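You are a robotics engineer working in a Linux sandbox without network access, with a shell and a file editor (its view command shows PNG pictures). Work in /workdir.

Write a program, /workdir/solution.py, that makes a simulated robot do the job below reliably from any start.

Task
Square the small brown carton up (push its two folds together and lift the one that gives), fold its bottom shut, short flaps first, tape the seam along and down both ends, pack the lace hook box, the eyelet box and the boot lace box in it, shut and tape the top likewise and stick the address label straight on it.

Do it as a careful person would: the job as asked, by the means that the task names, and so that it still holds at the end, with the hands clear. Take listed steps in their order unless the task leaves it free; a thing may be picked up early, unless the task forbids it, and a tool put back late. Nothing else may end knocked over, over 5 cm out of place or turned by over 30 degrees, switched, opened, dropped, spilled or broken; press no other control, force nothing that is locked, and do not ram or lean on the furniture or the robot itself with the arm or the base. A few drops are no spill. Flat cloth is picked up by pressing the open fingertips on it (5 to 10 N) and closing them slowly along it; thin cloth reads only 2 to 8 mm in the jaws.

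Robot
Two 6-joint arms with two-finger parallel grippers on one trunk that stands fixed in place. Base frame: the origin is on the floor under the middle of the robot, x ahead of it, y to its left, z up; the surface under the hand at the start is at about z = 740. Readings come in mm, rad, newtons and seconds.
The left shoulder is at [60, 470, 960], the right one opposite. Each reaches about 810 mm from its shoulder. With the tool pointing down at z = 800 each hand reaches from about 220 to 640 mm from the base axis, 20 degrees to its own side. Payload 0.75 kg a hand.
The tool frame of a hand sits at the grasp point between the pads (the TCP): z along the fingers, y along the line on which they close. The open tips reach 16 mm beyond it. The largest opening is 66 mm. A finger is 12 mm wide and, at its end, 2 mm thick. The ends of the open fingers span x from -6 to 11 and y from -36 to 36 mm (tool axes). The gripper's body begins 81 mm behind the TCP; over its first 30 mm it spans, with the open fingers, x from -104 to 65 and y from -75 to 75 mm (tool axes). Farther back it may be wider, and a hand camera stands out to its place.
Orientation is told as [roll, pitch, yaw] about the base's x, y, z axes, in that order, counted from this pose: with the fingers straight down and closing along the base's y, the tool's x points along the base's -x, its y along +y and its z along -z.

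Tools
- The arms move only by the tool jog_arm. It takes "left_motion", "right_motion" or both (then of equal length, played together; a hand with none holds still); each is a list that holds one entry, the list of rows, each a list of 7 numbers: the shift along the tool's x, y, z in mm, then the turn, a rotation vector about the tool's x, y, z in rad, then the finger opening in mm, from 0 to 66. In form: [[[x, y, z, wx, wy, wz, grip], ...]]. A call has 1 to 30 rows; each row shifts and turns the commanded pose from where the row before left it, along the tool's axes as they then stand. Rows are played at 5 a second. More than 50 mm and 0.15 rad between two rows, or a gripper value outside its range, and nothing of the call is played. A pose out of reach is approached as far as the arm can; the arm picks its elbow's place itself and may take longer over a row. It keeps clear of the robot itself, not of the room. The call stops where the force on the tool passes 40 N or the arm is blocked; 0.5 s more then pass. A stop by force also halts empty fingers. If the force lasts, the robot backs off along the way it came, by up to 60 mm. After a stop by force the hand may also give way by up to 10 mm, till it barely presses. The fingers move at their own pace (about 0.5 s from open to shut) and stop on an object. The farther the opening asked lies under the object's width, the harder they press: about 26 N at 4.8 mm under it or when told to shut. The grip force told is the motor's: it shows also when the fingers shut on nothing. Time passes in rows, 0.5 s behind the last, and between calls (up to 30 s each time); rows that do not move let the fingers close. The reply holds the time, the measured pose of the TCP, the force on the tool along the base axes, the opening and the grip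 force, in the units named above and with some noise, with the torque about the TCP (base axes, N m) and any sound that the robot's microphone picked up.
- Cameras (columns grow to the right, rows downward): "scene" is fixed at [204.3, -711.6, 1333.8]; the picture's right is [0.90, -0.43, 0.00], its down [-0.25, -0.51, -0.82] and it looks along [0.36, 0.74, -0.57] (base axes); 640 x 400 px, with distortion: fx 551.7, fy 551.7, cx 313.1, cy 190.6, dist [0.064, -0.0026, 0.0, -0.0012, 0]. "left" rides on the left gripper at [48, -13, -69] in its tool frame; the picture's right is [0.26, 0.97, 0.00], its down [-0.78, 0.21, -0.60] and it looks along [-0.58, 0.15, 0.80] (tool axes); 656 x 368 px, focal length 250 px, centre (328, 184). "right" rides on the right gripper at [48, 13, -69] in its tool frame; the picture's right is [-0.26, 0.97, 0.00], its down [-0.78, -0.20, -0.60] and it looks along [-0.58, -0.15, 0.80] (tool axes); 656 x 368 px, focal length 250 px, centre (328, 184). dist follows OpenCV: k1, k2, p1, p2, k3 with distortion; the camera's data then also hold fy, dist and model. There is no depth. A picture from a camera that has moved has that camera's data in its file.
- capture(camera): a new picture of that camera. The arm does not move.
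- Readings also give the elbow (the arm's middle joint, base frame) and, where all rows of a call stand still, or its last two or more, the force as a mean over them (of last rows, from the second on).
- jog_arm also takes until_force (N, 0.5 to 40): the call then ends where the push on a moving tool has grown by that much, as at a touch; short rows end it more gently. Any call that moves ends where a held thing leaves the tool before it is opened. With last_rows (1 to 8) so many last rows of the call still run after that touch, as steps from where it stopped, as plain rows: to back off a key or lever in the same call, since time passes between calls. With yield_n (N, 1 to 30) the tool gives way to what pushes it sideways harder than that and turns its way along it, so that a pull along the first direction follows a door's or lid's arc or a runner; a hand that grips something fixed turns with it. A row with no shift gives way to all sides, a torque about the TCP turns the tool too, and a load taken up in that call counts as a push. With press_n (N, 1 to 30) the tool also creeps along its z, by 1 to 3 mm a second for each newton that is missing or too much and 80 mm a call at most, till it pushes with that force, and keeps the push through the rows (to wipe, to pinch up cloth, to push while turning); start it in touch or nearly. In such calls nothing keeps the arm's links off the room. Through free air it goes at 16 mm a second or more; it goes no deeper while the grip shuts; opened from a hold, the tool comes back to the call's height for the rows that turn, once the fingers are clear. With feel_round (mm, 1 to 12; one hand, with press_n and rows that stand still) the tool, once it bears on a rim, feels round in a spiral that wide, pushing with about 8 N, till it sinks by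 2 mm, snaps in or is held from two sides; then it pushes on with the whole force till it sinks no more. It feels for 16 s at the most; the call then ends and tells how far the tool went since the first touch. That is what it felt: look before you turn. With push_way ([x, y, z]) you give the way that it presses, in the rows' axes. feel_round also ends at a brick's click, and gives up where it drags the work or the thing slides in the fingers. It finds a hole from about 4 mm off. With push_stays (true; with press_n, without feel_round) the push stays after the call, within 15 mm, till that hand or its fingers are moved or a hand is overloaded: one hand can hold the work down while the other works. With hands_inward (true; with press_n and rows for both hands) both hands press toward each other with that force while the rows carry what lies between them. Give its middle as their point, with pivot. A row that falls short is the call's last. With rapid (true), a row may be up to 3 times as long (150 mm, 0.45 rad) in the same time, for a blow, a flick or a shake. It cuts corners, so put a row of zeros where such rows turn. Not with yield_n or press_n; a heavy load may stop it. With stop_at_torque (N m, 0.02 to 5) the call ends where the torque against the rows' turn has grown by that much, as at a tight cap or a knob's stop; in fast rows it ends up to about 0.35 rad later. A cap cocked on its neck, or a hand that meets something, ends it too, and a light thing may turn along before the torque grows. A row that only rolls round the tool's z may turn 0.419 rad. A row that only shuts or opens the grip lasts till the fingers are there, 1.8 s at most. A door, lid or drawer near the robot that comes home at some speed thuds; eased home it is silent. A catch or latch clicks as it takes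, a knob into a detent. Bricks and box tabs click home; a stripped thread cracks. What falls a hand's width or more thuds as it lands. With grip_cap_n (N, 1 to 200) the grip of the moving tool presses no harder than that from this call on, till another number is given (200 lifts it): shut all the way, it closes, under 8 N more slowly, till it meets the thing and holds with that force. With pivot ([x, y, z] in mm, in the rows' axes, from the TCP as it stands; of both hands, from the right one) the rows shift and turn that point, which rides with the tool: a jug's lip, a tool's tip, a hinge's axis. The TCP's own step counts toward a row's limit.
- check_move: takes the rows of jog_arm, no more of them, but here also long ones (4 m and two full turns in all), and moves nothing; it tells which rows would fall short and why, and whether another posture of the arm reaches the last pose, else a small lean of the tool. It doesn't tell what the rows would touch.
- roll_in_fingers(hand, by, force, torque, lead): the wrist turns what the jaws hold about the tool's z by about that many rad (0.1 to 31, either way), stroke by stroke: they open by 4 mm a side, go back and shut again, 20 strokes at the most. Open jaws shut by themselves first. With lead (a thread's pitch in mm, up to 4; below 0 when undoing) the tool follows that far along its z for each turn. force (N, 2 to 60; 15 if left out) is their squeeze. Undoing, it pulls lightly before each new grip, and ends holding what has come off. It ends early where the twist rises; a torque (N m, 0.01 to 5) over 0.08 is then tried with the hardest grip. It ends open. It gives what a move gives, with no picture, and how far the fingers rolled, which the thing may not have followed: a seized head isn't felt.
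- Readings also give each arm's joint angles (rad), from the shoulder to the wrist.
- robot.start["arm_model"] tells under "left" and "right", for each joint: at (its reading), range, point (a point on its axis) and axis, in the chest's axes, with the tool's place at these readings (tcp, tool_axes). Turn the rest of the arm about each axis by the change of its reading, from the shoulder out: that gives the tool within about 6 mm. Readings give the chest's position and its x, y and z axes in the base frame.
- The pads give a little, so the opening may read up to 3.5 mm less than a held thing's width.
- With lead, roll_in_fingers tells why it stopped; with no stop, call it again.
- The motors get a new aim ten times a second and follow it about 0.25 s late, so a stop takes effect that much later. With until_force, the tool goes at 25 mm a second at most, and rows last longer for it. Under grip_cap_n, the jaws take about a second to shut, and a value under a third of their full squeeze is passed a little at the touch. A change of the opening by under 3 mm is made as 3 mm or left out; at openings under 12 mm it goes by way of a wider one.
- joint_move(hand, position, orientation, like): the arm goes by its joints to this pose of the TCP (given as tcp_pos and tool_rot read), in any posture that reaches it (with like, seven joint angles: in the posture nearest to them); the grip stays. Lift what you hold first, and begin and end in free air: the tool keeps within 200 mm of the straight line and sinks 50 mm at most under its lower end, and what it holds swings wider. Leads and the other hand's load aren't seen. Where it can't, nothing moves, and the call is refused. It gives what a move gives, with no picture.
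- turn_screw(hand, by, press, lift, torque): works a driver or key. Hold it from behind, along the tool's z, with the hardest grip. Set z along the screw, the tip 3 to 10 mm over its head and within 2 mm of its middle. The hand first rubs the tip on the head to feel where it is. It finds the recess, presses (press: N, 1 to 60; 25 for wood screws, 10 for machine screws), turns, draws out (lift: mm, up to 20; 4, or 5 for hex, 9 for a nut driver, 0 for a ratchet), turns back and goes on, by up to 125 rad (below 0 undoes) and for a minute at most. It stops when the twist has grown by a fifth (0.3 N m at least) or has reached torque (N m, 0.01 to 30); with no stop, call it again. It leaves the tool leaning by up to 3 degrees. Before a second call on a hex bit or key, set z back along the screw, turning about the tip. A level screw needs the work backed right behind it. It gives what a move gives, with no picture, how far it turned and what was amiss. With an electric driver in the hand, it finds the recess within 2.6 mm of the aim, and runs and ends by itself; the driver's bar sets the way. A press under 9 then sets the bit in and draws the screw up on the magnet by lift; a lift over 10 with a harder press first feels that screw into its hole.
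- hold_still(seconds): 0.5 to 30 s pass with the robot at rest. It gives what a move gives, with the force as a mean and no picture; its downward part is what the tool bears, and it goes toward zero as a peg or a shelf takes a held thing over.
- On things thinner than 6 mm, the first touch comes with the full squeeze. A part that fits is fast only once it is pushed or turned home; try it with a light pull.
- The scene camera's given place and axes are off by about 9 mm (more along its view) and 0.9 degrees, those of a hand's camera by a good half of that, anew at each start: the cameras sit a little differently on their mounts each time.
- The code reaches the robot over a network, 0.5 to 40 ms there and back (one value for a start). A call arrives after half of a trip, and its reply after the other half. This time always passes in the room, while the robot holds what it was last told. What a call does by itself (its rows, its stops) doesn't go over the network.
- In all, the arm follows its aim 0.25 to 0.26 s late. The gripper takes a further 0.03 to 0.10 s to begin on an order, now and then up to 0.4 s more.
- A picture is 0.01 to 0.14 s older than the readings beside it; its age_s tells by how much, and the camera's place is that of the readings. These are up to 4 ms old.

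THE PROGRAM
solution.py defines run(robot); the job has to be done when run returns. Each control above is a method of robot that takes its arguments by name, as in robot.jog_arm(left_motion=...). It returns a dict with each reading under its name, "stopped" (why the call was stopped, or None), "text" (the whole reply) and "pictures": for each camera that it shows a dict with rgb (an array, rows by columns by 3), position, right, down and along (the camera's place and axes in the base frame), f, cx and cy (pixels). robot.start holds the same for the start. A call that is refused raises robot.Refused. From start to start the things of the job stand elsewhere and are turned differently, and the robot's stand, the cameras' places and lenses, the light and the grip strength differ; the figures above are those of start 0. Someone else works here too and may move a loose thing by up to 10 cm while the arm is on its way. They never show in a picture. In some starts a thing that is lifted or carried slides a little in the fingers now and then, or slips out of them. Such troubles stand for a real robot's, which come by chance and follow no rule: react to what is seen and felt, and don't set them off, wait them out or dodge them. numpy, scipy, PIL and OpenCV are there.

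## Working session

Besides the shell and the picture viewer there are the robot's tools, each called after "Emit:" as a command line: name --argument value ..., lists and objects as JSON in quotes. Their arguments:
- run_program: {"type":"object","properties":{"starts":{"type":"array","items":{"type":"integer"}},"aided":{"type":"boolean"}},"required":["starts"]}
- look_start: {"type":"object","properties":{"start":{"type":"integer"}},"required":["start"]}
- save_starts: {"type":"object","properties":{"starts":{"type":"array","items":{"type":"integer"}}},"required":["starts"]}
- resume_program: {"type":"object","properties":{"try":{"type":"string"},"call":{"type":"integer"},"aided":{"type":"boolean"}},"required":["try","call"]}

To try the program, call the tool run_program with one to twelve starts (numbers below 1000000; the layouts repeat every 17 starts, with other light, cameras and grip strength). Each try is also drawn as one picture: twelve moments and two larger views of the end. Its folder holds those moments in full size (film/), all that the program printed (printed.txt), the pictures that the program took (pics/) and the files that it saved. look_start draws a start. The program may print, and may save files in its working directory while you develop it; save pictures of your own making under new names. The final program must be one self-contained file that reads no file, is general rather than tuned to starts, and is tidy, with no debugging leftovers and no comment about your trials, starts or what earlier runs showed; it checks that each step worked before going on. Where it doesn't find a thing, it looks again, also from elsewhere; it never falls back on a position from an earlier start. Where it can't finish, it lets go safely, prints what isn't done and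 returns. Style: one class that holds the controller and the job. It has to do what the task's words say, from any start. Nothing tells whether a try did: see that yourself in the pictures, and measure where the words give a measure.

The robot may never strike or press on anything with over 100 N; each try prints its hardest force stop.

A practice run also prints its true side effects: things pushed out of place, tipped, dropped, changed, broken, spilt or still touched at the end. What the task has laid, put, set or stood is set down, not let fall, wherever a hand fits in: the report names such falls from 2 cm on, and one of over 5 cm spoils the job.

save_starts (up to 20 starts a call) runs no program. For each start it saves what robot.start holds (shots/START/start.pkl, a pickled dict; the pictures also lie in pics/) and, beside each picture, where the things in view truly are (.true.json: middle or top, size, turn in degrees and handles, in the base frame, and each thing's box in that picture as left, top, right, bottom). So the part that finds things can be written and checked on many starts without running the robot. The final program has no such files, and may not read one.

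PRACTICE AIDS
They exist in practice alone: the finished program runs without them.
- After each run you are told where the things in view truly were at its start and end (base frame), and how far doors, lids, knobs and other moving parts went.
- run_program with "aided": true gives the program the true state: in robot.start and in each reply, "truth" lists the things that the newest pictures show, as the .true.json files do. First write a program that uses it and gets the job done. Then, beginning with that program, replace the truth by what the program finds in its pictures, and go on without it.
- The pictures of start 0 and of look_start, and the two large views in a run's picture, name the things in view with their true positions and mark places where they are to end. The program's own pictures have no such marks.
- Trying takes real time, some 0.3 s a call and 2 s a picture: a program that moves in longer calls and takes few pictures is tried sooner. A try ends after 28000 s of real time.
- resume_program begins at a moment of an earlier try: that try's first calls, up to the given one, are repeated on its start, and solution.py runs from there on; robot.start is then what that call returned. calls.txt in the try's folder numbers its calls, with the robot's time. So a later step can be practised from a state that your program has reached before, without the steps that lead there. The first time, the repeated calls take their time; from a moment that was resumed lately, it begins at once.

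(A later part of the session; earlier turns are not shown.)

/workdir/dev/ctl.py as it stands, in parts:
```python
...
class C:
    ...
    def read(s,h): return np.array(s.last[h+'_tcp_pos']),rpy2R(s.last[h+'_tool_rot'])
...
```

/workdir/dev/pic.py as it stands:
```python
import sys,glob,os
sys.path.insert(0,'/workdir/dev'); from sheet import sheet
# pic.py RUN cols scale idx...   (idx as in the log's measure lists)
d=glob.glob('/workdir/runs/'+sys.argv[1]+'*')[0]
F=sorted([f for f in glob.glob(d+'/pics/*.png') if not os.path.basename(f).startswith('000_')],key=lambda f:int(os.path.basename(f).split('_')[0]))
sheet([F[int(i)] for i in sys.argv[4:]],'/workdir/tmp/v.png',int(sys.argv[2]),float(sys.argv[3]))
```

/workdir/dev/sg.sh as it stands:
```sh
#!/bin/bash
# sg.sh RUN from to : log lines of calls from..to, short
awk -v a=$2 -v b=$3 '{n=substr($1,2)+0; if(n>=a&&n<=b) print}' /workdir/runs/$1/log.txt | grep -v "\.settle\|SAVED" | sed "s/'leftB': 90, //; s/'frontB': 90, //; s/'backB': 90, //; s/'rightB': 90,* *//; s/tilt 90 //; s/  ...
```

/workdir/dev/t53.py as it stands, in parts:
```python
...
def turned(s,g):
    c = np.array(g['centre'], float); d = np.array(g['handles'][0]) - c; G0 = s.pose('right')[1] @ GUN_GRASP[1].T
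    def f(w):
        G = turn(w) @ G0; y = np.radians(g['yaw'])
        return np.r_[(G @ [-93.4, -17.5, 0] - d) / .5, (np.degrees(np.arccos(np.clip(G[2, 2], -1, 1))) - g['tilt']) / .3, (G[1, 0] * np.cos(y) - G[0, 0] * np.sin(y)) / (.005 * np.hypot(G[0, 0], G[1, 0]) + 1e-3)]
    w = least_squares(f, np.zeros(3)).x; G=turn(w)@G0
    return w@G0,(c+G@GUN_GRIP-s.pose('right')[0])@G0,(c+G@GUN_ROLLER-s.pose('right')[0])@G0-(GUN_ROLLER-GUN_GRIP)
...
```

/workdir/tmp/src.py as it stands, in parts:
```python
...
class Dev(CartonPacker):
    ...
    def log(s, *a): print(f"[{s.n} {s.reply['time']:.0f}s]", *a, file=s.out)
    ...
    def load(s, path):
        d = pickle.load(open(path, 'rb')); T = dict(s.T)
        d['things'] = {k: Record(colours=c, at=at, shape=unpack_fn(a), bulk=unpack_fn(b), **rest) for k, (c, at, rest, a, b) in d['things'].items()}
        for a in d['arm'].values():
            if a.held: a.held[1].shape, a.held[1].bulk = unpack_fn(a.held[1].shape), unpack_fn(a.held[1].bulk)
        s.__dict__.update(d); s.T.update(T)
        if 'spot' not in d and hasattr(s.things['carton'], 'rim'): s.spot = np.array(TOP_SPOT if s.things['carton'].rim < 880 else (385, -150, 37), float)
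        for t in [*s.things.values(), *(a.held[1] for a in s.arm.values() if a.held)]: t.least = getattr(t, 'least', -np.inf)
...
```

```bash
cd /workdir; for s in 223 225 227 228 231; do echo "== $s"; grep -B3 "TROUBLE tape.*left the tool" runs/101_start$s/log.txt | grep -v TROUBLE | sed "s/L tip.*R tip/R tip/; s/TRUE.*//; s/  */ /g; s/the commanded pose.*//" | cut -c1-200; done
```

```text
== 223
[449 934s] .finish_tape:1691 L tip[328.5 -142.4 926.4] m[-0.8 0.1 -0.7] F[1 1 -8] ROLLER[-161.7 13.4 27.5] turned[1.8 1 -8.1] axle[-6 -4] 
[453 947s] !! jog_arm ['stopped in row 10 (right hand): the held thing left the tool; 
[453 947s] .return_gun:1703 R tip[572.3 -753.9 822.3] m[0 0 0] F[2 1 2] ROLLER[-203.2 -485.9 -159.2] turned[23.6 0.1 15.9] axle[-52.5 22.3] 
== 225
[851 1636s] .finish_tape:1691 L tip[315.9 -149.7 852.8] m[-2.2 0.5 -6.8] F[1 -0 -7] ROLLER[-143.2 10.5 33.5] turned[-0.8 2 -5.6] axle[3.1 -2.1] 
[855 1650s] !! jog_arm ['stopped in row 9 (right hand): the held thing left the tool; 
[855 1650s] .return_gun:1703 R tip[622.3 -604.9 824.2] m[0 0 0] F[0 -0 0] ROLLER[-177.1 -420.3 -76.5] turned[-43.4 -7.9 1.3] axle[0 57.3] 
--
[905 1740s] .fetch_gun:1559 R tip[543.3 -633.9 820.8] m[3.2 2.4 0.2] F[ 2 -2 -17] w21.8 g32.7 ROLLER[-263.8 -419.4 -21 ] turned[-0.7 -1.8 0.1] axle[-54.8 13.9] 
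[907 1745s] !! jog_arm ['stopped in row 9 (right hand): the held thing left the tool; 
[907 1745s] .return_gun:1703 R tip[621.2 -606.7 825.9] m[0 0 0] F[0 -1 -1] ROLLER[-120.8 -347 -76.5] turned[-45.5 0.1 21.7] axle[-0 57.3] 
== 227
[733 1512s] .roll_on_top:1621 R tip[320 -266.6 837.7] m[-5.3 -4.6 -9.2] F[10 3 2] w22.9 g33.1 ROLLER[-75.6 2.2 11.4] turned[-1.3 -2.2 7.4] axle[0.3 0 ] 
[734 1514s] !! jog_arm ['heard: snap', 'stopped in row 6 (right hand): the held thing left the tool; 
[734 1514s] .roll_on_top:1621 R tip[301.7 -286.5 830.9] m[0 0 0] F[-2 -0 -2] ROLLER[-35.2 -19.7 5.2] turned[-78.2 -34.7 29 ] axle[12.1 55.3] 
== 228
[935 1922s] .finish_tape:1691 L tip[320 -151.6 860.6] m[-3.4 2 1 ] F[0 2 -6] ROLLER[-158.4 3.5 36.4] turned[7 -4.1 -7.8] axle[-5.2 -3 ] 
[939 1937s] !! jog_arm ['stopped in row 12 (right hand): the held thing left the tool; 
[939 1937s] .return_gun:1703 R tip[639.7 -495.5 820 ] m[0 0 0] F[0 3 -4] ROLLER[-47.8 -328.5 -93.9] turned[56.6 -0.1 12.6] axle[-39.6 0.1] 
== 231
[657 1384s] .finish_tape:1690 R tip[269.2 -266.8 892 ] m[1.4 3.6 -0 ] F[ 2 -1 -12] w23.4 g33.5 ROLLER[-150.2 9.6 28.6] turned[5.7 -3.5 -7.6] axle[-4.3 -3 ] 
[658 1385s] .finish_tape:1691 L tip[322.3 -149.3 852 ] m[-0.1 1.1 -7.6] F[0 2 -7] ROLLER[-150.2 9.6 29.6] turned[5.8 -3.4 -7.7] axle[-4.3 -3 ] 
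[660 1391s] !! jog_arm ['stopped in row 16 (right hand): the held thing left the tool; 
```

```bash
cd /workdir; diff tmp/src_099/60_shut.py tmp/src_100/60_shut.py | cut -c1-170 | head -120; diff tmp/src_099/10_head.py tmp/src_100/10_head.py | cut -c1-170
```

```text
77c77
<         squeezed = blocked = False
---
>         squeezed = False
81d80
<             blocked = self.width('right') > 29 and carton.shape is upright_carton
85,87d83
<         if blocked:
<             self.draw_goods(partial(pose, *stance, 12))
<             raise RuntimeError('the goods are in the way of a short flap')
92,102d87
<     def draw_goods(self, pose):
<         """With the fingertips on it, draw the uppermost box away from an end wall; pose(inside, up) is told from there."""
<         self.fingers('right', 12)
<         self.move(right=pose(LONG - 4, 40))
<         self.settle('right')
<         self.move(8, right=pose(LONG - 4, -29))
<         for inside in (LONG - 4, LONG + 16):
<             self.move(3, 3, right=(*pose(inside, -32), -9 * Z))
<         self.nudge('right', 20 * Z, 6)
<         self.nudge('right', 120 * Z)
< 
226,228c211,216
<     def roll(self, *stations, step=6):
<         for station in stations:
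<             self.move(step, 3, right=self.rolling(*station))
---
>     def roll_to(self, along, up, pitch, *push, step=6):
>         """Take the roller to a station; if the arm cannot reach that, then with the gun tipped a little more or less."""
>         for change in (0, 2, -2, 4, -4, 6):
>             with suppress(Unreachable):
>                 return self.move(step, 3, right=self.rolling(along, up, pitch + change, *push))
>         raise Unreachable('the gun cannot be brought to its place')
240c228
<                     self.roll(lifted)
---
>                     self.roll_to(*lifted)
243,244c231,232
<                         self.roll(lifted)
<                 self.roll(pressed(load))
---
>                         self.roll_to(*lifted)
>                 self.roll_to(*pressed(load))
252a241,245
>     @staticmethod
>     def on_wall(end, up, pitch, load=0):
>         """A station on the far (1) or near (-1) wall; a firm push makes the gun sink, so it then starts higher."""
>         return end * WALL, max(up, np.interp(load * end, (0.6, 1.1), (-55, -34))), pitch, -end * load
> 
257,258c250,251
<         """Roll to this height on the far (1) or near (-1) wall; gives the load under which the tape stuck."""
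<         load = self.press_on((end * WALL, up, pitch), lambda load: (end * WALL, up, pitch, -end * load), least, 1.5)
---
>         """Roll to this height on a wall; gives the load under which the tape stuck."""
>         load = self.press_on(self.on_wall(end, up, pitch), partial(self.on_wall, end, up, pitch), least, 1.5)
266c259,260
<         self.roll((end * WALL, up, pitch, -end * load))
---
>         with suppress(Unreachable):
>             self.roll_to(*self.on_wall(end, up, pitch, load))
269,294d262
<     def sight_gun(self):
<         """See from the scene camera how far the roller stands beside the seam, and aim off by that much.
< 
<         That works only from the right, since from the left the gun's plate hides the roll.
<         """
<         if self.nominal['scene'][0][1] > 0:
<             return
<         carton, (point, axes) = self.things['carton'], self.pose('right')
<         left = level(carton.at[2] + 90)
< 
<         def gun(aside, swing):
<             turned = axes @ GUN_GRASP[1].T @ spin(1, np.radians(swing))
<             return point + aside * left - turned @ GUN_GRIP, turned
< 
<         def shape(at):
<             return placed(carton.shape(carton.at), np.r_[at[:2], 0], np.eye(3)) + placed(GUN_OUTLINE, *gun(*at[2:]))
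< 
<         both = Record(shape=shape, colours=('card', 'amber', 'red', 'cloth'), spread=(6, 6, 4, 4), least=-np.inf)
<         at, support = self.measure([self.snap('scene')], both, np.zeros(4))
<         origin, turned = gun(*at[2:])
<         off = (origin + turned @ GUN_ROLLER - self.by_carton(0, 0) - np.r_[at[:2], 0]) @ left
<         if support > 0.5:
<             if abs(off - self.aside) > 28 + 8 * self.retries:
<                 raise RuntimeError('the gun has turned in the fingers')
<             self.aside -= off + 3
< 
302,303d269
<         self.sight_gun()
<         self.roll((WALL + 12, up, pitch))
310c276,277
<         self.roll((WALL + 4, -9, pitch - 6), (WALL + 4, 26, pitch - 6), step=8)
---
>         for up in (-9, 26):
>             self.roll_to(WALL + 4, up, pitch - 6, step=8)
312c279
<         self.roll((84, 26, pitch - 6), step=8)
---
>         self.roll_to(84, 26, pitch - 6, step=8)
321c288
<             self.roll((-WALL - 8, 14, pitch))
---
>             self.roll_to(-WALL - 8, 14, pitch)
323c290
<             self.roll((-WALL - 8, -6, pitch))
---
>             self.roll_to(-WALL - 8, -6, pitch)
325,326c292,293
<                 return self.roll((-WALL - 6, -20, pitch))
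<             self.roll((-WALL - 8, 12, pitch))
---
>                 return self.roll_to(-WALL - 6, -20, pitch)
>             self.roll_to(-WALL - 8, 12, pitch)
339c306
<         self.roll((-92, 16, pitch + 1))
---
>         self.roll_to(-92, 16, pitch + 1)
347,348c314,316
<                 self.roll((-WALL, -52, tipped, load), step=5)
<         self.roll((-WALL - 12, -45, 48), (-WALL - 12, 45, 48), step=12)
62c62
<            'boot lace box': Record(along=-8, across=0, depth=60.5, lean=0, grasp=(76, 22))}
---
>            'boot lace box': Record(along=-6, across=0, depth=60.5, lean=0, grasp=(76, 22))}
336a337,342
> def open_ground(pale, coloured):
>     """The wide pale areas of a picture that no colour frames, and so cannot be the print on a box."""
>     wide = cv2.dilate(np.uint8(cv2.blur(np.float32(pale), (41, 41)) > 0.9), np.ones((45, 45)))
>     return wide > cv2.morphologyEx(np.uint8(np.pad(coloured, 70)), cv2.MORPH_CLOSE, np.ones((131, 131)))[70:-70, 70:-70]
> 
> 
340d345
< GUN_OUTLINE = [np.vstack([GUN_BODY[1], drum(GUN_ROLLER, 12, -24, 24)]), brick((-40, -45, -29), (141, 0, -26))]
```

```bash
cd /workdir; for s in 225; do W=260 dev/sg.sh 101_start$s 851 935 | sed "s/TRUE.*W.*//" | grep -v "fingers:\|measure carton" | cut -c1-220; done | head -40
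```

```text
[851 1636s] .finish_tape:1691 L tip[315.9 -149.7 852.8] m[-2.2 0.5 -6.8] F[1 -0 -7] ROLLER[-143.2 10.5 33.5] turned[-0.8 2 -5.6] axle[3.1 -2.1] 
[855 1650s] !! jog_arm [stopped in row 9 (right hand): the held thing left the tool; the commanded pose is now the measured one] [0 -1.6 -0.1] [0.1 -0.2 0 ]
[855 1650s] .return_gun:1703 R tip[622.3 -604.9 824.2] m[0 0 0] F[0 -0 0] ROLLER[-177.1 -420.3 -76.5] turned[-43.4 -7.9 1.3] axle[0 57.3] 
[855 1650s] TROUBLE tape2 the move was stopped (stopped in row 9 (right hand): the held thing left the tool; the commanded pose is now the measured one) @shut_and_tape>return_gun
[874 1689s] ===== tape2
[885 1707s] measure tape gun [127, 128] from [473.2 -528.6 20.6 769 ] to [454.7 -513.7 -1.8 769 ] sup 0.70 sh 0.95 TRUE [446.0, -514.0, 769.0] -3.0 tilt 0
[885 1707s] choose right (24,) room 11 [-22 6 165 -23 -46 4] 0.0s
[887 1711s] measure tape gun [129] from [454.7 -513.7 -1.8 769 ] to [456.6 -512.2 -1.7 769 ] sup 0.45 sh 0.95 TRUE [446.0, -514.0, 769.0] -3.0 tilt 0
[887 1711s] measure tape gun [129] from [455 -510 0 769] to [456.6 -512.2 -1.7 769 ] sup 0.45 sh 0.95 TRUE [446.0, -514.0, 769.0] -3.0 tilt 0
[891 1718s] measure tape gun [130, 131] from [455 -515 -10 769] to [456.3 -514 -2.2 769 ] sup 0.91 sh 0.95 TRUE [446.0, -514.0, 769.0] -3.0 tilt 0
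[891 1718s] choose right (24,) room 11 [-21 6 164 -22 -46 4] 0.0s
[893 1724s] measure tape gun [132] from [456.3 -514 -2.2 769 ] to [456.4 -511.6 -1.5 769 ] sup 0.63 sh 0.95 TRUE [446.0, -514.0, 769.0] -3.0 tilt 0
[894 1725s] .fetch_gun:1545 R tip[383.2 -526.8 764.8] m[0.1 0.4 -1 ] F[-2 -1 8] 
[897 1728s] .fetch_gun:1547 R tip[387.9 -528 756.6] m[0.7 -0.8 2.8] F[-3 -1 10] 
[898 1729s] .fetch_gun:1548 R tip[410 -528.9 756.1] m[0.8 -1.1 2.3] F[-9 0 -10] 
[899 1730s] .fetch_gun:1550 R tip[404.3 -528.6 759 ] m[1.8 -0.9 5.2] F[5 -0 -1] 
[904 1736s] .fetch_gun:1558 R tip[607.2 -563.6 796.1] m[0.7 2.6 0.1] F[4 1 -18] w21.8 g33.0 ROLLER[-158.3 -425.8 -38.3] turned[-0.5 -1.9 0.5] axle[-0.7 57.3] 
[905 1740s] .fetch_gun:1559 R tip[543.3 -633.9 820.8] m[3.2 2.4 0.2] F[2 -2 -17] w21.8 g32.7 ROLLER[-263.8 -419.4 -21 ] turned[-0.7 -1.8 0.1] axle[-54.8 13.9] 
[907 1745s] !! jog_arm [stopped in row 9 (right hand): the held thing left the tool; the commanded pose is now the measured one] [4.4 -0.4 7.6] [0.2 -1.4 -0.8]
[907 1745s] .return_gun:1703 R tip[621.2 -606.7 825.9] m[0 0 0] F[0 -1 -1] ROLLER[-120.8 -347 -76.5] turned[-45.5 0.1 21.7] axle[-0 57.3] 
[907 1745s] TROUBLE tape2 the move was stopped (stopped in row 9 (right hand): the held thing left the tool; the commanded pose is now the measured one) @shut_and_tape>return_gun
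[926 1782s] ===== tape2
```

```bash
cd /workdir; diff tmp/src_099/20_motion.py tmp/src_100/20_motion.py | cut -c1-190 | head -70; python3 - <<'E'
import pickle,numpy as np,glob,re
np.set_printoptions(precision=0,suppress=True,linewidth=200)
for f in sorted(glob.glob('runs/10[01]_*/log.txt')+glob.glob('runs/099_*/log.txt')):
    tr=pickle.load(open(f.replace('log.txt','trace.pkl'),'rb'))
    L=open(f).read().split('\n')
    for i,l in enumerate(L):
        if '.return_gun:' in l and 'return_gun' not in L[i-1] and 'fingers' not in L[i-1] and 'set_down' not in L[i-1] and 'settle' not in L[i-1]:
            n=int(l[1:].split()[0]); t=[x for x in tr if x['h']=='right' and x['n']<=n][-3:]
            lost='left the tool' in L[i-1]
            m=re.search(r'turned\[[^\]]*\]',l)
            print(f[5:17],n,'LOST' if lost else '    ',np.degrees(t[0]['q']),t[1]['rows'],np.degrees(t[1]['q']),np.degrees(t[2]['q']),m and m.group(0))
E
```

```text
8c8
<     """A move was not begun, since the arm could not make it."""
---
>     """The arm could not make a move."""
100,101c100,102
<             cause = stopped or 'out of reach'
<             raise (Slipped if 'left the tool' in cause else RuntimeError)(f'the move was stopped ({cause})')
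---
>             if not stopped:
>                 raise Unreachable('the move fell short')
>             raise (Slipped if 'left the tool' in stopped else RuntimeError)(f'the move was stopped ({stopped})')
274c275
<     def route(self, hand, goal, opening, direct=True, margin=18):
---
>     def route(self, hand, goal, opening, direct=True):
277c278
<         A load is tipped little more or less on the way than at the ends.
---
>         A load stays over the table and is tipped little more than at the ends. The demands ease as the search goes on.
279c280,281
<         ends, obstacles = np.array([self.arm[hand].goal, goal]), self.obstacles()
---
>         arm, obstacles, margin = self.arm[hand], self.obstacles(), 36
>         ends = np.array([arm.goal, goal])
280a283
>         is_thing = np.isin(np.arange(at_ends.shape[1]), range(len(ROOM), len(obstacles.boxes[0])))
282,283c285,289
<         def tilts(path):
<             return chain(hand, path).axes[:, 2] @ (self.arm[hand].grasp[1][2] if self.arm[hand].held else np.zeros(3))
---
>         def carried_well(path):
>             links, slack = chain(hand, np.vstack([ends, path])), 0.36 - 0.015 * min(margin, 18)
>             tilts, ahead = links.axes[:, 2] @ arm.grasp[1][2], links.tcp[:, 0]
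>             return (0.75 * tilts[:2].min() - slack < tilts.min() and tilts.max() < tilts[:2].max() + 3 * slack
>                     and (margin < 20 or ahead.min() > min(self.edge + 130, ahead[:2].min() - 8)))
287,288c293
<             slack = 0.36 - 0.015 * margin
<             if tilts(path).min() < 0.75 * tilts(ends).min() - slack or tilts(path).max() > tilts(ends).max() + 3 * slack:
---
>             if arm.held and not carried_well(path) or np.abs(np.diff(np.r_[a[3], path[:, 3]])) @ (np.abs(path[:, 4]) < 0.2) > 0.1:
290,292c295,297
<             need = np.minimum(margin, (at_ends - 1 + row_count(path[:, None], ends)[..., None]).min(1))
<             rolled_straight = np.abs(np.diff(np.r_[a[3], path[:, 3]])) @ (np.abs(path[:, 4]) < 0.2)
<             return rolled_straight < 0.1 and (self.clearances(hand, path, obstacles, opening) >= need).all()
---
>             wanted = np.where(is_thing, margin, min(margin, 18))
>             growth = row_count(path[:, None], ends)[..., None] * np.maximum(1, wanted / 6 - 2)
>             return (self.clearances(hand, path, obstacles, opening) >= np.minimum(wanted, (at_ends - 1 + growth).min(1))).all()
302c307,308
<         for attempt in range(0 if found else 900):
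---
>         for attempt in range(0 if found else 1000):
>             margin = np.interp(attempt, (0, 160, 1000), (36, 18, 5.5))
311d316
<             margin -= 0.014
333c338
<             try:
---
>             with suppress(Unreachable):
343,345d347
<             except RuntimeError as trouble:
<                 if 'out of reach' not in str(trouble):
<                     raise
099_start199 360      [-12. -56. 127.  53. 100.  45.] 21 [-23.  -8. 148. -43. -26. 121.] [-24.  31. 148. -19. -58.   1.] turned[0.5 0.1 -6.3]
099_start200 350      [ -9. -55. 126.  47.  97.  48.] 21 [-14. -17. 157. -43. -27. 120.] [-14.  31. 157. -20. -70.   0.] turned[0.3 1.1 -5.2]
099_start200 721      [-22. -43. 135.  44. 105.  13.] 23 [-12. -17. 157. -35. -25. 115.] [-12.  31. 157. -16. -70.   0.] turned[0.8 0.4 -5 ]
099_start201 300      [ -9. -56. 129.  50.  95.  48.] 23 [-25. -15. 156. -51. -31. 126.] [-25.  31. 156. -25. -69.  -2.] turned[0.6 -0.1 -6.3]
099_start201 682      [-26. -37. 132.  47. 106.   7.] 24 [-21. -16. 157. -35. -27. 117.] [-21.  31. 157. -15. -70.  -0.] turned[0.4 -0.1 -6.1]
099_start202 322      [ -7. -13. 155.  22. -23.  75.] 1 [ -7. -13. 155.  21. -23.  75.] [ -6.  30. 155.  10. -65.   1.] turned[0.4 0.9 -6.3]
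099_start202 697      [-29. -41. 135.  45. 110.   5.] 20 [ -3. -12. 153.  38. -25.  63.] [ -3.  30. 153.  18. -63.   2.] turned[1.6 2 -6.4]
099_start203 413      [-12. -55. 127.  48.  99.  48.] 21 [-28. -14. 155. -40. -27. 120.] [-28.  31. 155. -19. -67.   2.] turned[0.8 0.6 -6.4]
099_start203 753      [-30. -42. 135.  45. 107.  12.] 21 [-23. -13. 155. -20. -24. 107.] [-23.  32. 155.  -9. -68.   3.] turned[0.4 -0.2 -6.4]
099_start204 300      [-23.  -6. 148. -70. -41. 133.] 1 [-23.  -6. 148. -71. -41. 135.] [-23.  31. 148. -43. -64.   3.] turned[0.4 -0.3 -0.2]
099_start204 402      [ -7. -49. 125.  48.  95.  42.] 23 [-22.  -7. 147. -70. -40. 134.] [-23.  31. 147. -42. -63.   4.] turned[-0.3 0.4 -5.5]
099_start205 354      [  3. -55. 126.  42.  87.  56.] 22 [-25. -13. 154. -67. -38. 131.] [-26.  31. 154. -39. -68.  -1.] turned[0.6 -0.6 -5.2]
099_start206 340      [-16. -53. 127.  51.  97.  41.] 22 [-11.  -9. 149.  25. -27.  73.] [-11.  29. 150.  12. -66.   0.] turned[-2.3 10.1 0.9]
099_start206 748      [-22. -39. 134.  47. 100.   8.] 19 [-10.  -7. 147.  25. -27.  72.] [-11.  30. 147.  11. -62.  -0.] turned[1.1 1.4 -3.6]
099_start207 337      [-13. -56. 127.  52. 100.  48.] 31 [-53.   3. 135. -92. -54. 141.] [-53.  32. 136. -71. -58.  15.] turned[-2.6 8.3 -1.1]
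099_start207 851      [-21. -43. 135.  49. 105.  15.] 33 [-51.   2. 136. -88. -51. 140.] [-51.  33. 136. -67. -57.  15.] turned[7 -1.6 -8.2]
099_start208 322      [ 27.  41.  25.  30. 114. 101.] 40 [-52.  -4. 144. -99. -59. 138.] [-51.  31. 144. -78. -61.   9.] turned[-0.9 7.8 -0.8]
099_start209 300      [-11. -53. 126.  47.  98.  43.] 18 [-16. -16. 157. -16. -24. 100.] [-15.  32. 157.  -8. -72.   0.] turned[-1  3.1 -3.5]
099_start209 667      [-21. -40. 134.  44. 103.  11.] 23 [-12. -16. 156.  -1. -24.  89.] [-13.  31. 156.  -2. -72.   1.] turned[-2.5 10 -0.5]
099_start210 408      [ 12. -10. 151.  67. -37.  49.] 1 [ 13. -10. 151.  68. -38.  48.] [ 13.  31. 151.  40. -64.   2.] turned[8.4 -5.7 -6.4]
100_start211 316      [ 19. -49. 125.  40.  76.  61.] 24 [-20. -10. 151. -72. -37. 131.] [-21.  31. 150. -44. -61.  -3.] turned[0.1 2.1 -6.2]
100_start212 301      [ -7. -58. 128.  50.  94.  51.] 23 [-28. -14. 154. -57. -34. 129.] [-28.  31. 154. -28. -67.  -1.] turned[-0.4 1.4 -6.2]
100_start212 870      [-25. -41. 135.  48. 103.  11.] 26 [-22. -13. 154. -40. -29. 120.] [-22.  31. 154. -18. -68.  -1.] turned[-3.8 -0.8 -3.7]
100_start213 411      [ -5. -10. 151.  29. -27.  69.] 1 [ -5.  -9. 151.  29. -28.  69.] [ -4.  31. 151.  13. -65.   0.] turned[3.5 -3 -6.9]
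100_start213 860      [-40. -49. 146.  54. 114.  -9.] 21 [ -2.  -6. 147.  43. -30.  60.] [ -2.  30. 147.  21. -62.  -1.] turned[5.1 17.5 0.4]
100_start215 330      [ 14. -51. 125.  40.  78.  63.] 18 [  8. -18. 158.  12. -25.  84.] [  8.  33. 158.   4. -75.   6.] turned[-0  2.2 -5.4]
100_start215 689      [-22. -37. 132.  44. 102.  12.] 24 [ 11. -14. 155.  27. -27.  75.] [ 12.  33. 155.  11. -72.   7.] turned[1.1 -0.7 -5.2]
100_start216 312      [-10. -55. 128.  53.  99.  46.] 27 [-25.  -7. 148. -47. -28. 124.] [-25.  31. 148. -22. -59.   2.] turned[0.6 7.9 -1.2]
100_start216 686      [-26. -40. 134.  50. 107.  10.] 28 [-24.  -7. 148. -43. -27. 122.] [-24.  32. 148. -20. -59.   2.] turned[-0  1 -6.2]
100_start217 342      [ -2. -55. 126.  45.  93.  52.] 23 [-13. -16. 157. -39. -26. 117.] [-14.  32. 157. -18. -71.  -1.] turned[-1.5 10  0 ]
100_start217 889      [-14. -53. 139.  47. 106.  20.] 26 [-10. -14. 155. -32. -25. 112.] [-10.  32. 154. -15. -68.   1.] turned[ 8.4 -12.8 -2.5]
100_start217 1060      [-36. -35. 135.  54. 114.  -8.] 26 [ -6. -11. 152. -12. -23.  99.] [ -6.  32. 152.  -6. -66.   2.] turned[5.5 -3.3 -0.5]
100_start217 1169      [-20. -39. 135.  44. 103.   9.] 22 [-11.  -6. 148. -28. -25. 110.] [-11.  32. 147. -14. -61.   3.] turned[0.2 -2.6 -2.3]
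100_start218 310      [ -6. -55. 128.  49.  93.  51.] 23 [-25. -15. 156. -51. -31. 127.] [-25.  31. 156. -25. -68.  -1.] turned[2.7 1 -4.7]
100_start218 650      [-26. -38. 134.  47. 105.   9.] 36 [-20. -15. 156. -36. -27. 117.] [-20.  31. 155. -15. -69.   1.] turned[0.5 0 -6.3]
100_start219 312      [ -7. -56. 128.  48.  96.  47.] 24 [ -5. -15. 155.  26. -23.  69.] [ -6.  31. 156.  11. -67.   0.] turned[1.1 1.7 -5.6]
100_start219 687 LOST [-25. -40. 134.  46. 107.   6.] 21 [ -3. -13. 154.  36. -26.  64.] [ -3.   4. 157.  22. -43.  45.] turned[-45.7 -13.7 -8 ]
100_start219 733      [ 29.  10. 125. 107. -66.  38.] 11 [ -3. -13. 154.  37. -25.  63.] [ -3.  30. 154.  17. -64.   0.] turned[0.4 1 -1.2]
100_start220 340 LOST [ -2. -57. 129.  45.  90.  56.] 24 [-27. -14. 155. -36. -25. 118.] [-27.   9. 158. -20. -50.  55.] turned[-41.4 -0.9 15.4]
100_start220 385      [ 11. -17. 157.  51. -30.  59.] 13 [-27. -14. 155. -37. -26. 117.] [-27.  31. 155. -17. -67.   2.] turned[0.5 0.9 -0.9]
100_start220 734      [-24. -40. 134.  46. 102.  16.] 31 [-28. -13. 154. -37. -26. 118.] [-28.  31. 154. -17. -67.   2.] turned[-1.6 9.9 -1.3]
100_start221 358      [  2. -51. 125.  45.  88.  50.] 27 [-22.  -9. 149. -70. -40. 134.] [-22.  31. 149. -40. -65.   2.] turned[0.6 -0.1 -4.4]
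100_start221 760      [-19. -43. 135.  45. 102.  14.] 25 [-17. -11. 151. -54. -33. 126.] [-17.  30. 151. -28. -67.   1.] turned[-4.4 10  0.3]
100_start222 361      [ -4. -53. 126.  45.  94.  47.] 28 [-25. -13. 153. -69. -38. 133.] [-25.  31. 154. -40. -67.  -1.] turned[-0.2 -1.3 -4 ]
100_start222 740      [-25. -41. 135.  42. 106.   8.] 29 [-20. -13. 153. -59. -34. 128.] [-20.  31. 154. -32. -68.  -0.] turned[1.4 -0.8 -4.4]
101_start223 331      [-19. -52. 126.  53. 102.  39.] 22 [-12. -11. 152.  21. -28.  76.] [-13.  31. 151.  10. -68.   2.] turned[-3.5 7  0.5]
101_start223 453 LOST [-22. -47. 126.  53. 107.  29.] 26 [-13.  -7. 148.  17. -27.  79.] [-14.  10. 150.   9. -47.  48.] turned[23.6 0.1 15.9]
101_start224 346      [-13. -54. 126.  53. 102.  46.] 33 [-53.   3. 135. -93. -55. 141.] [-54.  33. 135. -73. -57.  16.] turned[1.4 -0.9 -6 ]
101_start225 343      [-24. -52. 128.  52. 107.  37.] 33 [-51.  -5. 145. -98. -58. 139.] [-50.  31. 145. -76. -61.   8.] turned[-1.2 6.5 -4.6]
101_start225 451      [-18. -50. 127.  52. 106.  36.] 33 [-45.  -2. 142. -94. -55. 140.] [-45.  31. 142. -72. -59.  11.] turned[1.8 -0.2 -4.7]
101_start225 855 LOST [-22. -37. 134.  46. 105.  10.] 30 [-42.  -3. 142. -90. -51. 140.] [-42.  12. 144. -76. -54.  79.] turned[-43.4 -7.9  1.3]
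101_start225 907 LOST [-18. -17. 158. -38. -26. 118.] 9 [-42.  -2. 142. -89. -51. 139.] [-42.  11. 144. -77. -54.  81.] turned[-45.5  0.1 21.7]
101_start225 952      [-35. -16. 157. -81. -45. 138.] 5 [-42.  -2. 142. -90. -52. 140.] [-42.  31. 142. -67. -59.  11.] turned[0.2 2.2 -0.3]
101_start226 303      [-16. -14. 156. -19. -26. 102.] 1 [-16. -14. 157. -20. -25. 103.] [-16.  31. 156. -10. -70.   0.] turned[9.3 -5.3 -6.6]
101_start226 416      [-17. -53. 126.  50. 104.  41.] 22 [-11. -13. 154.   5. -24.  85.] [-11.  31. 154.   1. -69.   1.] turned[-1.8 10.6 -1 ]
101_start226 778      [-20. -37. 132.  44. 104.  10.] 26 [-10. -10. 152.   7. -25.  84.] [-10.  31. 151.   1. -66.   2.] turned[0.6 -0.3 -6 ]
101_start226 887      [-20. -36. 133.  44. 103.   9.] 21 [ -5.  -8. 149.  28. -27.  69.] [ -5.  31. 149.  11. -63.   1.] turned[0.6 0.2 -5.9]
101_start227 309      [ 13. -13. 154.  66. -35.  48.] 1 [ 12. -12. 154.  63. -35.  50.] [ 12.  31. 153.  35. -65.   3.] turned[-0.4 0.3 -6.1]
101_start228 324      [-28. -55. 120.  64. 116.  34.] 27 [-20.  -9. 151. -71. -38. 129.] [-20.  31. 150. -42. -61.  -3.] turned[-2.8 8.5 -1.4]
101_start228 453      [  4. -47. 125.  49.  92.  44.] 32 [-18.  -9. 149. -69. -35. 130.] [-19.  31. 149. -41. -60.  -2.] turned[-0.6 0.6 -6.5]
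101_start228 939 LOST [-22. -40. 134.  47. 107.  10.] 37 [-14.  -9. 150. -56. -30. 123.] [-14.  14. 153. -34. -49.  44.] turned[56.6 -0.1 12.6]
101_start229 312      [-15. -53. 126.  54. 100.  42.] 28 [-29. -13. 153. -60. -35. 130.] [-30.  31. 153. -32. -67.  -2.] turned[-0.9 8.9 -1 ]
101_start229 748      [-19. -38. 134.  50. 101.  12.] 27 [-28. -12. 153. -60. -35. 131.] [-28.  31. 153. -32. -66.  -1.] turned[0.5 0 -5.6]
101_start230 361      [  6. -58. 128.  45.  87.  57.] 20 [ -4. -10. 152.  30. -29.  68.] [ -4.  30. 152.  13. -66.   1.] turned[-0 -1.1 -5.7]
101_start230 738      [-22. -37. 134.  45. 102.   8.] 22 [  0.  -9. 150.  46. -31.  58.] [  1.  30. 149.  23. -64.   1.] turned[0.2 -0.2 -5.9]
101_start231 306      [ -4. -55. 128.  48.  95.  48.] 22 [  8.  -5. 145.  51. -28.  53.] [  9.  31. 146.  27. -57.  -4.] turned[-0.1 9.1 -2.1]
101_start232 371      [ 16. -52. 126.  42.  78.  64.] 20 [  9. -19. 159.  18. -25.  80.] [ 10.  32. 159.   7. -75.   7.] turned[7.8 -3 -7.1]
101_start232 779      [-25. -33. 131.  43. 104.   9.] 24 [ 13. -17. 157.  34. -27.  69.] [ 13.  32. 157.  15. -73.   7.] turned[-3.1 8.5 -0 ]
101_start233 392      [ -9. -54. 127.  54. 100.  47.] 23 [-24.  -7. 148. -41. -26. 121.] [-23.  31. 148. -18. -58.   2.] turned[0.1 2.2 -6.5]
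101_start233 788      [-26. -36. 132.  50. 109.   7.] 24 [-19.  -7. 148. -25. -23. 110.] [-19.  31. 148.  -9. -59.   2.] turned[-0.3 9 -1.9]
101_start234 437      [-13. -54. 126.  49. 101.  44.] 26 [-13. -17. 158. -37. -26. 116.] [-13.  32. 157. -17. -72.  -1.] turned[1.2 1.4 -4.6]
101_start234 859      [-24. -32. 130.  42. 107.   5.] 24 [ -7. -17. 157. -18. -22. 103.] [ -7.  32. 157.  -8. -72.   1.] turned[-1.3 10.2 -0.4]
```

```bash
cd /workdir; cat > dev/t61.py <<'E'
import sys,re
run,a,b=sys.argv[1],int(sys.argv[2]),int(sys.argv[3])
for l in open(f'runs/{run}/log.txt'):
    m=re.match(r'\[(\d+) ',l)
    if not m or not a<=int(m.group(1))<=b: continue
    if 'heard' in l: print('      ',re.search(r"heard: [^']*",l).group(0),end=' '); continue
    r=re.search(r'\.(\w+):.*R tip\[[^\]]*\] m(\[[^\]]*\]) F(\[[^\]]*\]) w(\S+).*ROLLER(\[[^\]]*\]) turned(\[[^\]]*\]) axle(\[[^\]]*\])(.*)',l)
    if r:
        fl=re.findall(r"'(\w+)': (-?\d+)",r.group(8)); fl=[f'{k}{v}' for k,v in fl if int(v)!=90]
        print('\n',m.group(1),r.group(1)[:12],'m',r.group(2),'w',r.group(4),'R',r.group(5),'t',r.group(6),'ax',r.group(7),*fl,end='')
print()
E
python3 dev/t61.py 101_start226 737 760; python3 dev/t61.py 101_start228 895 920;  python3 dev/t61.py 101_start223 290 312; python3 dev/t61.py 101_start225 300 325
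```

```text
 737 fetch_gun m [2.9 1.4 8 ] w 21.7 R [-287.3 -471.2 -17.5] t [0.1 0.1 -0.4] ax [-56  11.9]
 739 start_tape m [-2.9 1.4 0.3] w 21.7 R [122.4 -1.6 -41.1] t [1.3 0.1 -0.6] ax [0.2 -2.9]
 740 settle m [-1 -0.5 -0.5] w 21.7 R [124.1 -7 -42.2] t [-1.2 0.1 -0.2] ax [2.7 -2.1]       heard: rip 
 741 roll_on_wall m [-0.6 0.7 -2.6] w 22.3 R [114.8 -3.1 -44.4] t [0.8 0.3 3.6] ax [1.2 -2.9]
 742 touch_wall m [-3.6 0 -1.1] w 23.9 R [114.4 -6 -41.5] t [-2.2 -0.4 7.1] ax [3.5 -1.8]       heard: rip 
 743 roll_on_wall m [-4.3 -1 -3.7] w 23.9 R [117.1 -2 -10.7] t [-3.8 -0.9 7.8] ax [4.7 -1.1] leftT92 rightT91
 744 start_tape m [-1  0.5 -1.7] w 21.7 R [117  -2.5 -9.6] t [-0.7 -0.6 0.5] ax [2 -2]
 745 start_tape m [-0.5 1.7 0.4] w 21.7 R [118.3 -1.3 27.4] t [-1 -0.5 0.4] ax [2.6 -1.9]
 746 start_tape m [-0.7 2.5 -1.1] w 21.7 R [83.7 -5.6 25.4] t [-0.9 -0.6 0.5] ax [2.5 -1.9]       heard: rip 
 747 roll_on_top m [0.5 -2 -1.3] w 21.7 R [73.9 -11.8 10.6] t [-0.4 -1.3 0.2] ax [1.5 -1 ]
 748 finish_tape m [0 -1.6 -1.2] w 21.7 R [72.5 -11.6 10.6] t [-1.1 -1.2 -0.1] ax [2.3 -0.8]
 749 finish_tape m [-0 -1.8 -1.3] w 21.7 R [73.3 -11  10.6] t [-0.2 -1.3 0.2] ax [1.5 -1 ]
 750 finish_tape m [0.4 -1.5 -1.2] w 21.7 R [73.3 -11  10.6] t [-0.2 -1.2 0.1] ax [1.5 -1 ]
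 751 finish_tape m [0.3 -1.5 -1.3] w 21.7 R [71.3 -11.2 10.6] t [0.5 -1.3 -0.3] ax [0.8 -1.1] leftT92 rightT91       heard: rip 
 752 roll_on_top m [1.1 0 1.5] w 21.7 R [25.3 -15.5 11 ] t [-0.3 -2.2 1 ] ax [1.7 -0.1]
 753 roll_on_top m [-0.4 -0.9 1.2] w 22.0 R [-16.2 -15.7 10.5] t [0 -2.4 2.6] ax [1.6 0.1]
 754 roll_on_top m [0.7 -3.4 0.9] w 22.3 R [-15.9 -15.7 10.8] t [-0.2 -1.8 3.8] ax [2 -0] leftT92 rightT91
 755 roll_on_top m [0.6 -3  0.8] w 22.3 R [-15.9 -15.7 10.8] t [-0.5 -1.9 4 ] ax [2 -0]
 756 roll_on_top m [1.5 2 2.6] w 21.7 R [-3.8 -15.2 24.8] t [0.9 -2.3 0.5] ax [0.7 -1 ] leftT92 rightT91
 757 roll_on_top m [1.9 3.1 3.8] w 21.7 R [-3.2 -1.9 24.7] t [-0.7 -2.2 0.1] ax [2.1 0 ]       heard: snap, rip 
 758 roll_on_top m [0.3 -0.9 1.9] w 22.3 R [-20.2 -3.5 10.1] t [0.5 -2.6 2.8] ax [0.9 -0 ] leftT92       heard: rip, rip 
 759 roll_on_top m [-1.1 -2.6 -0.2] w 22.6 R [-56.3  1.3 10.8] t [0.1 -2.7 5.2] ax [1.1 0 ]       heard: rip 
 760 roll_on_top m [-1.5 -2.3 1.7] w 22.9 R [-100.9  1.8  10.5] t [1.1 -2.7 6.2] ax [-0 -1] leftT92

 895 fetch_gun m [0.6 -1.3 1.6] w 21.8 R [-99.7 -397.2 -23.8] t [1 -0 -0.8] ax [-47.3 11.9]
 897 start_tape m [0.1 1.6 0.4] w 21.6 R [119.4  2.6 -40.1] t [3.1 0.3 -0.5] ax [-1.2 -3 ]
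 898 settle m [-1.9 -0.7 -0.5] w 21.6 R [118  0.5 -41.1] t [-0  0.4 -0.1] ax [2.2 -2.9]
 899 settle m [-0.9 -0.3 -1.9] w 21.6 R [116.9  0.2 -42.8] t [0.4 0.3 -0.8] ax [1.1 -3 ]
 900 settle m [-1.3 -0.7 -1.6] w 21.6 R [117.4  0.3 -41.9] t [0.4 0.3 -0.5] ax [1.2 -3 ]       heard: rip 
 901 roll_on_wall m [0.5 0.7 -1.1] w 22.7 R [117.1 -0.2 -41.9] t [0.1 0.4 5.4] ax [1.8 -3.1]
 902 touch_wall m [1.2 2.6 2.6] w 24.4 R [115.7 -3.6 -36.8] t [-2.3 -0.6 7.4] ax [3.9 -1.8]       heard: rip 
 903 roll_on_wall m [-1.8 -1.1 -1.4] w 25.2 R [116.8 -7.8 -5.6] t [-8.2 -2.7 8.5] ax [8.7 2 ]
 904 start_tape m [2 1.4 0.9] w 21.8 R [116.7 -4.7 -6.7] t [-1.2 -1.5 0.8] ax [2.7 -0.9]
 905 start_tape m [2.1 1.7 3.6] w 21.8 R [114.2 -4.4 30.3] t [-0.8 -1.5 0.1] ax [2.1 -1 ]
 906 start_tape m [1.4 3 0.1] w 21.8 R [79.9 -7.5 27.3] t [-1.5 -1.5 0.3] ax [2.8 -0.8]       heard: rip 
 907 roll_on_top m [1.1 -2.3 -1.5] w 21.8 R [68.9 -10.1 10.6] t [1.5 -1.9 0.2] ax [-0.3 -1 ]
 908 finish_tape m [0.4 -1.4 -1.5] w 21.8 R [68.9 -10.1 10.6] t [1.5 -2  0.1] ax [-0.3 -1 ]
 909 finish_tape m [0.1 -1.4 -1.4] w 21.8 R [67.8 -9.6 10.7] t [2.3 -2.1 -0.3] ax [-1.1 -1.1]
 910 finish_tape m [0.1 -1.3 -1.4] w 21.8 R [67.8 -9.6 10.7] t [2.3 -2.1 -0.3] ax [-1.1 -1.1]
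 911 finish_tape m [-0 -1.3 -1.4] w 21.8 R [66.2 -12.3 10.7] t [-0.9 -2.3 -0.7] ax [1.9 -0 ]       heard: rip 
 912 roll_on_top m [2 -1.1 1.1] w 21.8 R [21.5 -13.5 10.1] t [0.6 -2.8 0.9] ax [0.4 0.1]
 913 roll_on_top m [2.5 -2.1 1.6] w 22.1 R [-20.9 -15.3 10.4] t [1 -2.9 2.1] ax [0.2 0 ]
 914 roll_on_top m [2.8 -3.6 1.3] w 22.4 R [-21.2 -15.2 10.6] t [1.1 -2.6 3.3] ax [0.2 0 ]
 915 roll_on_top m [2.8 -3.6 1.2] w 22.4 R [-21.2 -15.2 10.6] t [1.4 -2.6 3.5] ax [0.2 0 ]
 916 roll_on_top m [3.2 1.1 2.5] w 21.8 R [-9.2 -15.6 24.3] t [0.5 -3.2 -0.2] ax [0.1 0 ]
 917 roll_on_top m [2.8 2.2 1.7] w 21.8 R [-8.6 -1.4 23.7] t [0.5 -3.2 -0.1] ax [0.1 0 ] rightT92       heard: snap, rip 
 918 roll_on_top m [1.4 -1.9 3.1] w 22.1 R [-26.8 -2.3  9.8] t [0.9 -3  1.9] ax [0.2 0 ]       heard: rip 
 919 roll_on_top m [1.2 -3.1 -1.9] w 22.7 R [-59.2  1.2  9.8] t [1.5 -3.6 5.2] ax [-0.8 0 ]       heard: rip 
 920 roll_on_top m [-0.3 -3.5 -0.4] w 23.0 R [-109.3  1.1  6.5] t [1.4 -3.6 5.3] ax [-0.6 -0.1]

 290 roll_on_wall m [-1.6 -0.6 -4 ] w 22.4 R [117.8 24.1 -50.1] t [1.1 5.3 4.3] ax [-0.9 -7.9]
 291 roll_on_wall m [-1 -2 0] w 22.4 R [117.5 22.6 -47.2] t [1.7 5.3 5.3] ax [-2 -7.8]
 292 roll_on_wall m [2.2 -1.6 0.5] w 22.7 R [115.2 18.3 -46.3] t [-0.4 4.9 5.2] ax [0.1 -7 ]       heard: rip 
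 293 roll_on_wall m [-0.2 -0.2 -0.4] w 22.7 R [114.5 12 -44.8] t [-0.2 4.6 5.3] ax [-2.2 -7.1] leftB91 rightB93
 294 touch_wall m [-3 -1 -1] w 23.0 R [115.5  5.1 -41.7] t [-0.7 4.6 6 ] ax [-3.4 -7 ] leftB91 rightB93       heard: rip 
 295 roll_on_wall m [-4.5 -3.9 -4 ] w 23.0 R [116.5  9 -16.3] t [-0.5 4.6 6.6] ax [-4.1 -7 ]
 296 start_tape m [-1.5 0.3 -1.4] w 21.6 R [125.3 10.9 -13.6] t [-0.3 4.9 0.6] ax [-2.4 -7 ] leftB91 rightB93
 297 start_tape m [-1.7 1.6 0.2] w 21.6 R [124.5 12.2 23.4] t [-0.4 4.7 0.3] ax [-2.2 -7 ]
 298 start_tape m [0.3 1.4 -1.5] w 21.6 R [88.4 8.8 21.5] t [0.5 4.4 -0.2] ax [-3.3 -7 ]       heard: rip 
 299 roll_on_top m [2.1 -0.8 4.1] w 21.6 R [84.3 5.9 12.5] t [-0.3 4.6 0.5] ax [-2.7 -6.9] leftB91 rightB93
 300 finish_tape m [1.9 -0.7 4.2] w 21.6 R [84.3 5.9 12.5] t [-0.2 4.6 0.5] ax [-2.7 -6.9]
 301 finish_tape m [1.9 -0.7 4.2] w 21.6 R [85  5.3 12.5] t [-0.2 4.6 0.5] ax [-2.7 -6.9] leftB91 rightB93
 302 finish_tape m [1.9 -0.7 4.2] w 21.6 R [85  5.3 12.5] t [-0.2 4.6 0.5] ax [-2.7 -6.9]
 303 finish_tape m [1.8 -0.8 4.1] w 21.6 R [85  5.3 12.5] t [-0.1 4.5 0.5] ax [-2.7 -6.9]       heard: rip, rip 
 304 roll_on_top m [1.8 1.5 4.7] w 21.8 R [40.7 11.5 11.9] t [0.5 5 2.1] ax [-1.8 -7 ]       heard: rip 
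 305 roll_on_top m [2.3 0.1 2.8] w 22.4 R [4.5 14.9 12.8] t [0.1 5.9 5.1] ax [-0.6 -7 ]
 306 roll_on_top m [-0.2 -0.1 4.1] w 22.4 R [-40.3 22.8 12.7] t [1 6.6 5.7] ax [-0.2 -8 ] leftB91 rightB92
 307 roll_on_top m [1.8 0.8 5.4] w 22.7 R [-42.7 22.7 11.8] t [1.3 6.5 5.3] ax [-0.5 -8 ]
 308 roll_on_top m [2.5 1.2 6 ] w 22.7 R [-43.6 22.8 12.5] t [1.3 6.6 5.3] ax [-0.2 -7.9] leftB92 rightB92
 309 roll_on_top m [0.6 2.4 4.2] w 21.6 R [-36.8 23.2 21.7] t [-0.3 6.7 0 ] ax [1.5 -7.1] leftB92 rightB91
 310 roll_on_top m [3.1 0.2 5 ] w 21.6 R [-36  28.8 21 ] t [0.1 5.4 -0.4] ax [0.5 -5.9]
 311 roll_on_top m [2 -0.6 6.2] w 22.7 R [-42.7 27.2 11.9] t [0.5 4.7 5.5] ax [-1.2 -6 ] leftB92 rightB91
 312 roll_on_top m [1.2 1.7 3.2] w 21.6 R [-38.4 25.5 17.8] t [-0.3 3.8 -1.1] ax [-0.6 -4.9]

 300 roll_on_wall m [-1.9 -3.6 -4.7] w 22.2 R [116  27.2 -46.1] t [0.5 5.5 4.3] ax [-0.1 -7.8]
 301 roll_on_wall m [-1.1 -3.3 -1.3] w 22.4 R [116  27.2 -43 ] t [1.1 5.6 5.1] ax [-0.9 -8 ]
 302 roll_on_wall m [1 -2.2 -0.8] w 22.6 R [116.8 26.5 -42.8] t [1.9 5.4 5.4] ax [-2.1 -8.1] leftB93 backB91 rightB97
 303 roll_on_wall m [-0 -1.1 -0.4] w 22.6 R [114.8 20.1 -40.6] t [0.6 5.4 5.4] ax [-2.6 -8 ] leftB93 backB91 rightB97
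 304 roll_on_wall m [-0.1 0.2 -0.4] w 22.7 R [115.8 16.5 -35.5] t [-0.1 5.2 6.1] ax [-2.7 -7.9] leftB93 backB91 rightB97       heard: rip 
 305 roll_on_wall m [-4.9 -1.6 -5.1] w 23.0 R [113.9 11.4 -37.6] t [-1.9 4.6 6 ] ax [-2.4 -7.1] leftB93 backB91 rightB97
 306 touch_wall m [-2.9 -1.6 -0.9] w 23.0 R [114.6 11 -33.8] t [-0.9 4.7 6.3] ax [-3.4 -7.1]       heard: rip 
 307 roll_on_wall m [-7.3 -6 -6.2] w 23.0 R [116  14.9 -14.9] t [-2.5 4.9 6.7] ax [-2.1 -6.9] leftB93 backB91 rightB97
 308 start_tape m [0.1 -0.1 -3.4] w 21.8 R [131.1 15.8 -10.6] t [-0.9 5  0.6] ax [-1.2 -7 ]
 309 start_tape m [0  0.8 -0 ] w 21.8 R [129.3 15.9 27.4] t [-0.5 4.7 0.1] ax [-1.4 -6.9]
 310 start_tape m [1.1 2.6 -3.4] w 21.8 R [97.6 15.1 24.3] t [-1.5 5  0.8] ax [-0.6 -6.8]       heard: rip 
 311 roll_on_top m [2.3 -1.8 -0.5] w 21.8 R [87.8 11.7 11.6] t [0.4 4.8 0 ] ax [-2.9 -6.9] leftB93 backB91 rightB97
 312 finish_tape m [2.2 -1.8 -0.4] w 21.8 R [88.7 11.4 11.5] t [-0.5 5  0.4] ax [-1.9 -6.9]
 313 finish_tape m [2 -1.6 -0.4] w 21.8 R [88.7 11.4 11.5] t [-0.5 5  0.4] ax [-1.9 -6.9]
 314 finish_tape m [1.9 -1.7 -0.4] w 21.8 R [88.7 11.4 11.5] t [-0.4 5  0.4] ax [-1.9 -6.9]
 315 finish_tape m [2.3 -1.6 -0.4] w 21.8 R [88.7 11.4 11.5] t [-0.4 5  0.4] ax [-1.9 -6.9]       heard: rip, rip, rip 
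 316 roll_on_top m [3.3 -0.4 -0.7] w 22.1 R [49.4 13.7 11.3] t [-0.8 4.9 3.6] ax [-0.2 -5.9] leftB93 backB91 rightB97       heard: rip 
 317 roll_on_top m [4.4 -2.5 -2.5] w 22.6 R [9.3 13.7 12.2] t [0.1 4.9 5.9] ax [-0.6 -6 ] leftB93 backB91 rightB97       heard: rip 
 318 roll_on_top m [1.8 0 -0.3] w 22.6 R [-38.1 18.7 11 ] t [0.5 5 5.3] ax [-0.2 -6 ] frontT3 leftB93 backB91 rightB97
 319 roll_on_top m [2.1 1.9 2.2] w 22.6 R [-82  22.8 11.5] t [-0.5 4.8 5.8] ax [1.1 -5 ] frontT3 leftB94 backB91 rightB96
 320 roll_on_top m [3 3.1 4 ] w 22.7 R [-84  22  10.8] t [-1.2 4.6 5.8] ax [1.8 -4 ] frontT3 leftB95 backB91 rightB96
 321 roll_on_top m [2.9 3 4.5] w 22.7 R [-84.5 22.7 10.3] t [-1.2 4.6 5.8] ax [1.7 -4 ] frontT3 leftB95 frontB91 rightB96
 322 roll_on_top m [-1.2 1.9 -1.2] w 21.8 R [-79.3 22.2 18.8] t [0  4.3 -0.1] ax [0.8 -5 ] frontT3 leftB95 frontB91 rightB96
 323 roll_on_top m [1.3 1.6 -0.5] w 21.8 R [-75.4 34.8 19.6] t [-0.4 4.8 0.1] ax [1.2 -5 ] frontT3 leftB95 rightB95
 324 roll_on_top m [4.8 2.5 4.2] w 22.7 R [-82.4 34.8 11.6] t [-0.8 4.2 6.1] ax [1.1 -4 ] frontT3 leftB95 frontB91 rightB95
 325 roll_on_top m [2.4 0.6 -0.4] w 21.8 R [-75.1 31.5 20.5] t [-0.9 4  0.2] ax [0.6 -3.9] frontT3 leftB95 frontB91 rightB95
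```

```bash
cd /workdir; python3 - <<'E'
import pickle,glob,cv2,numpy as np,os
out=[]
for run,i in (('097_start181',137),('096_start153',16),('094_start142',0),('089_start8',54)):
    os.system(f'python3 dev/pic.py {run} 1 1.0 {i} >/dev/null'); im=cv2.imread('tmp/v.png'); out.append(cv2.resize(im[:368,:656],(656,368)))
cv2.imwrite('tmp/v.png',np.vstack([np.hstack(out[:2]),np.hstack(out[2:])]))
E
```

```text
(no output)
```

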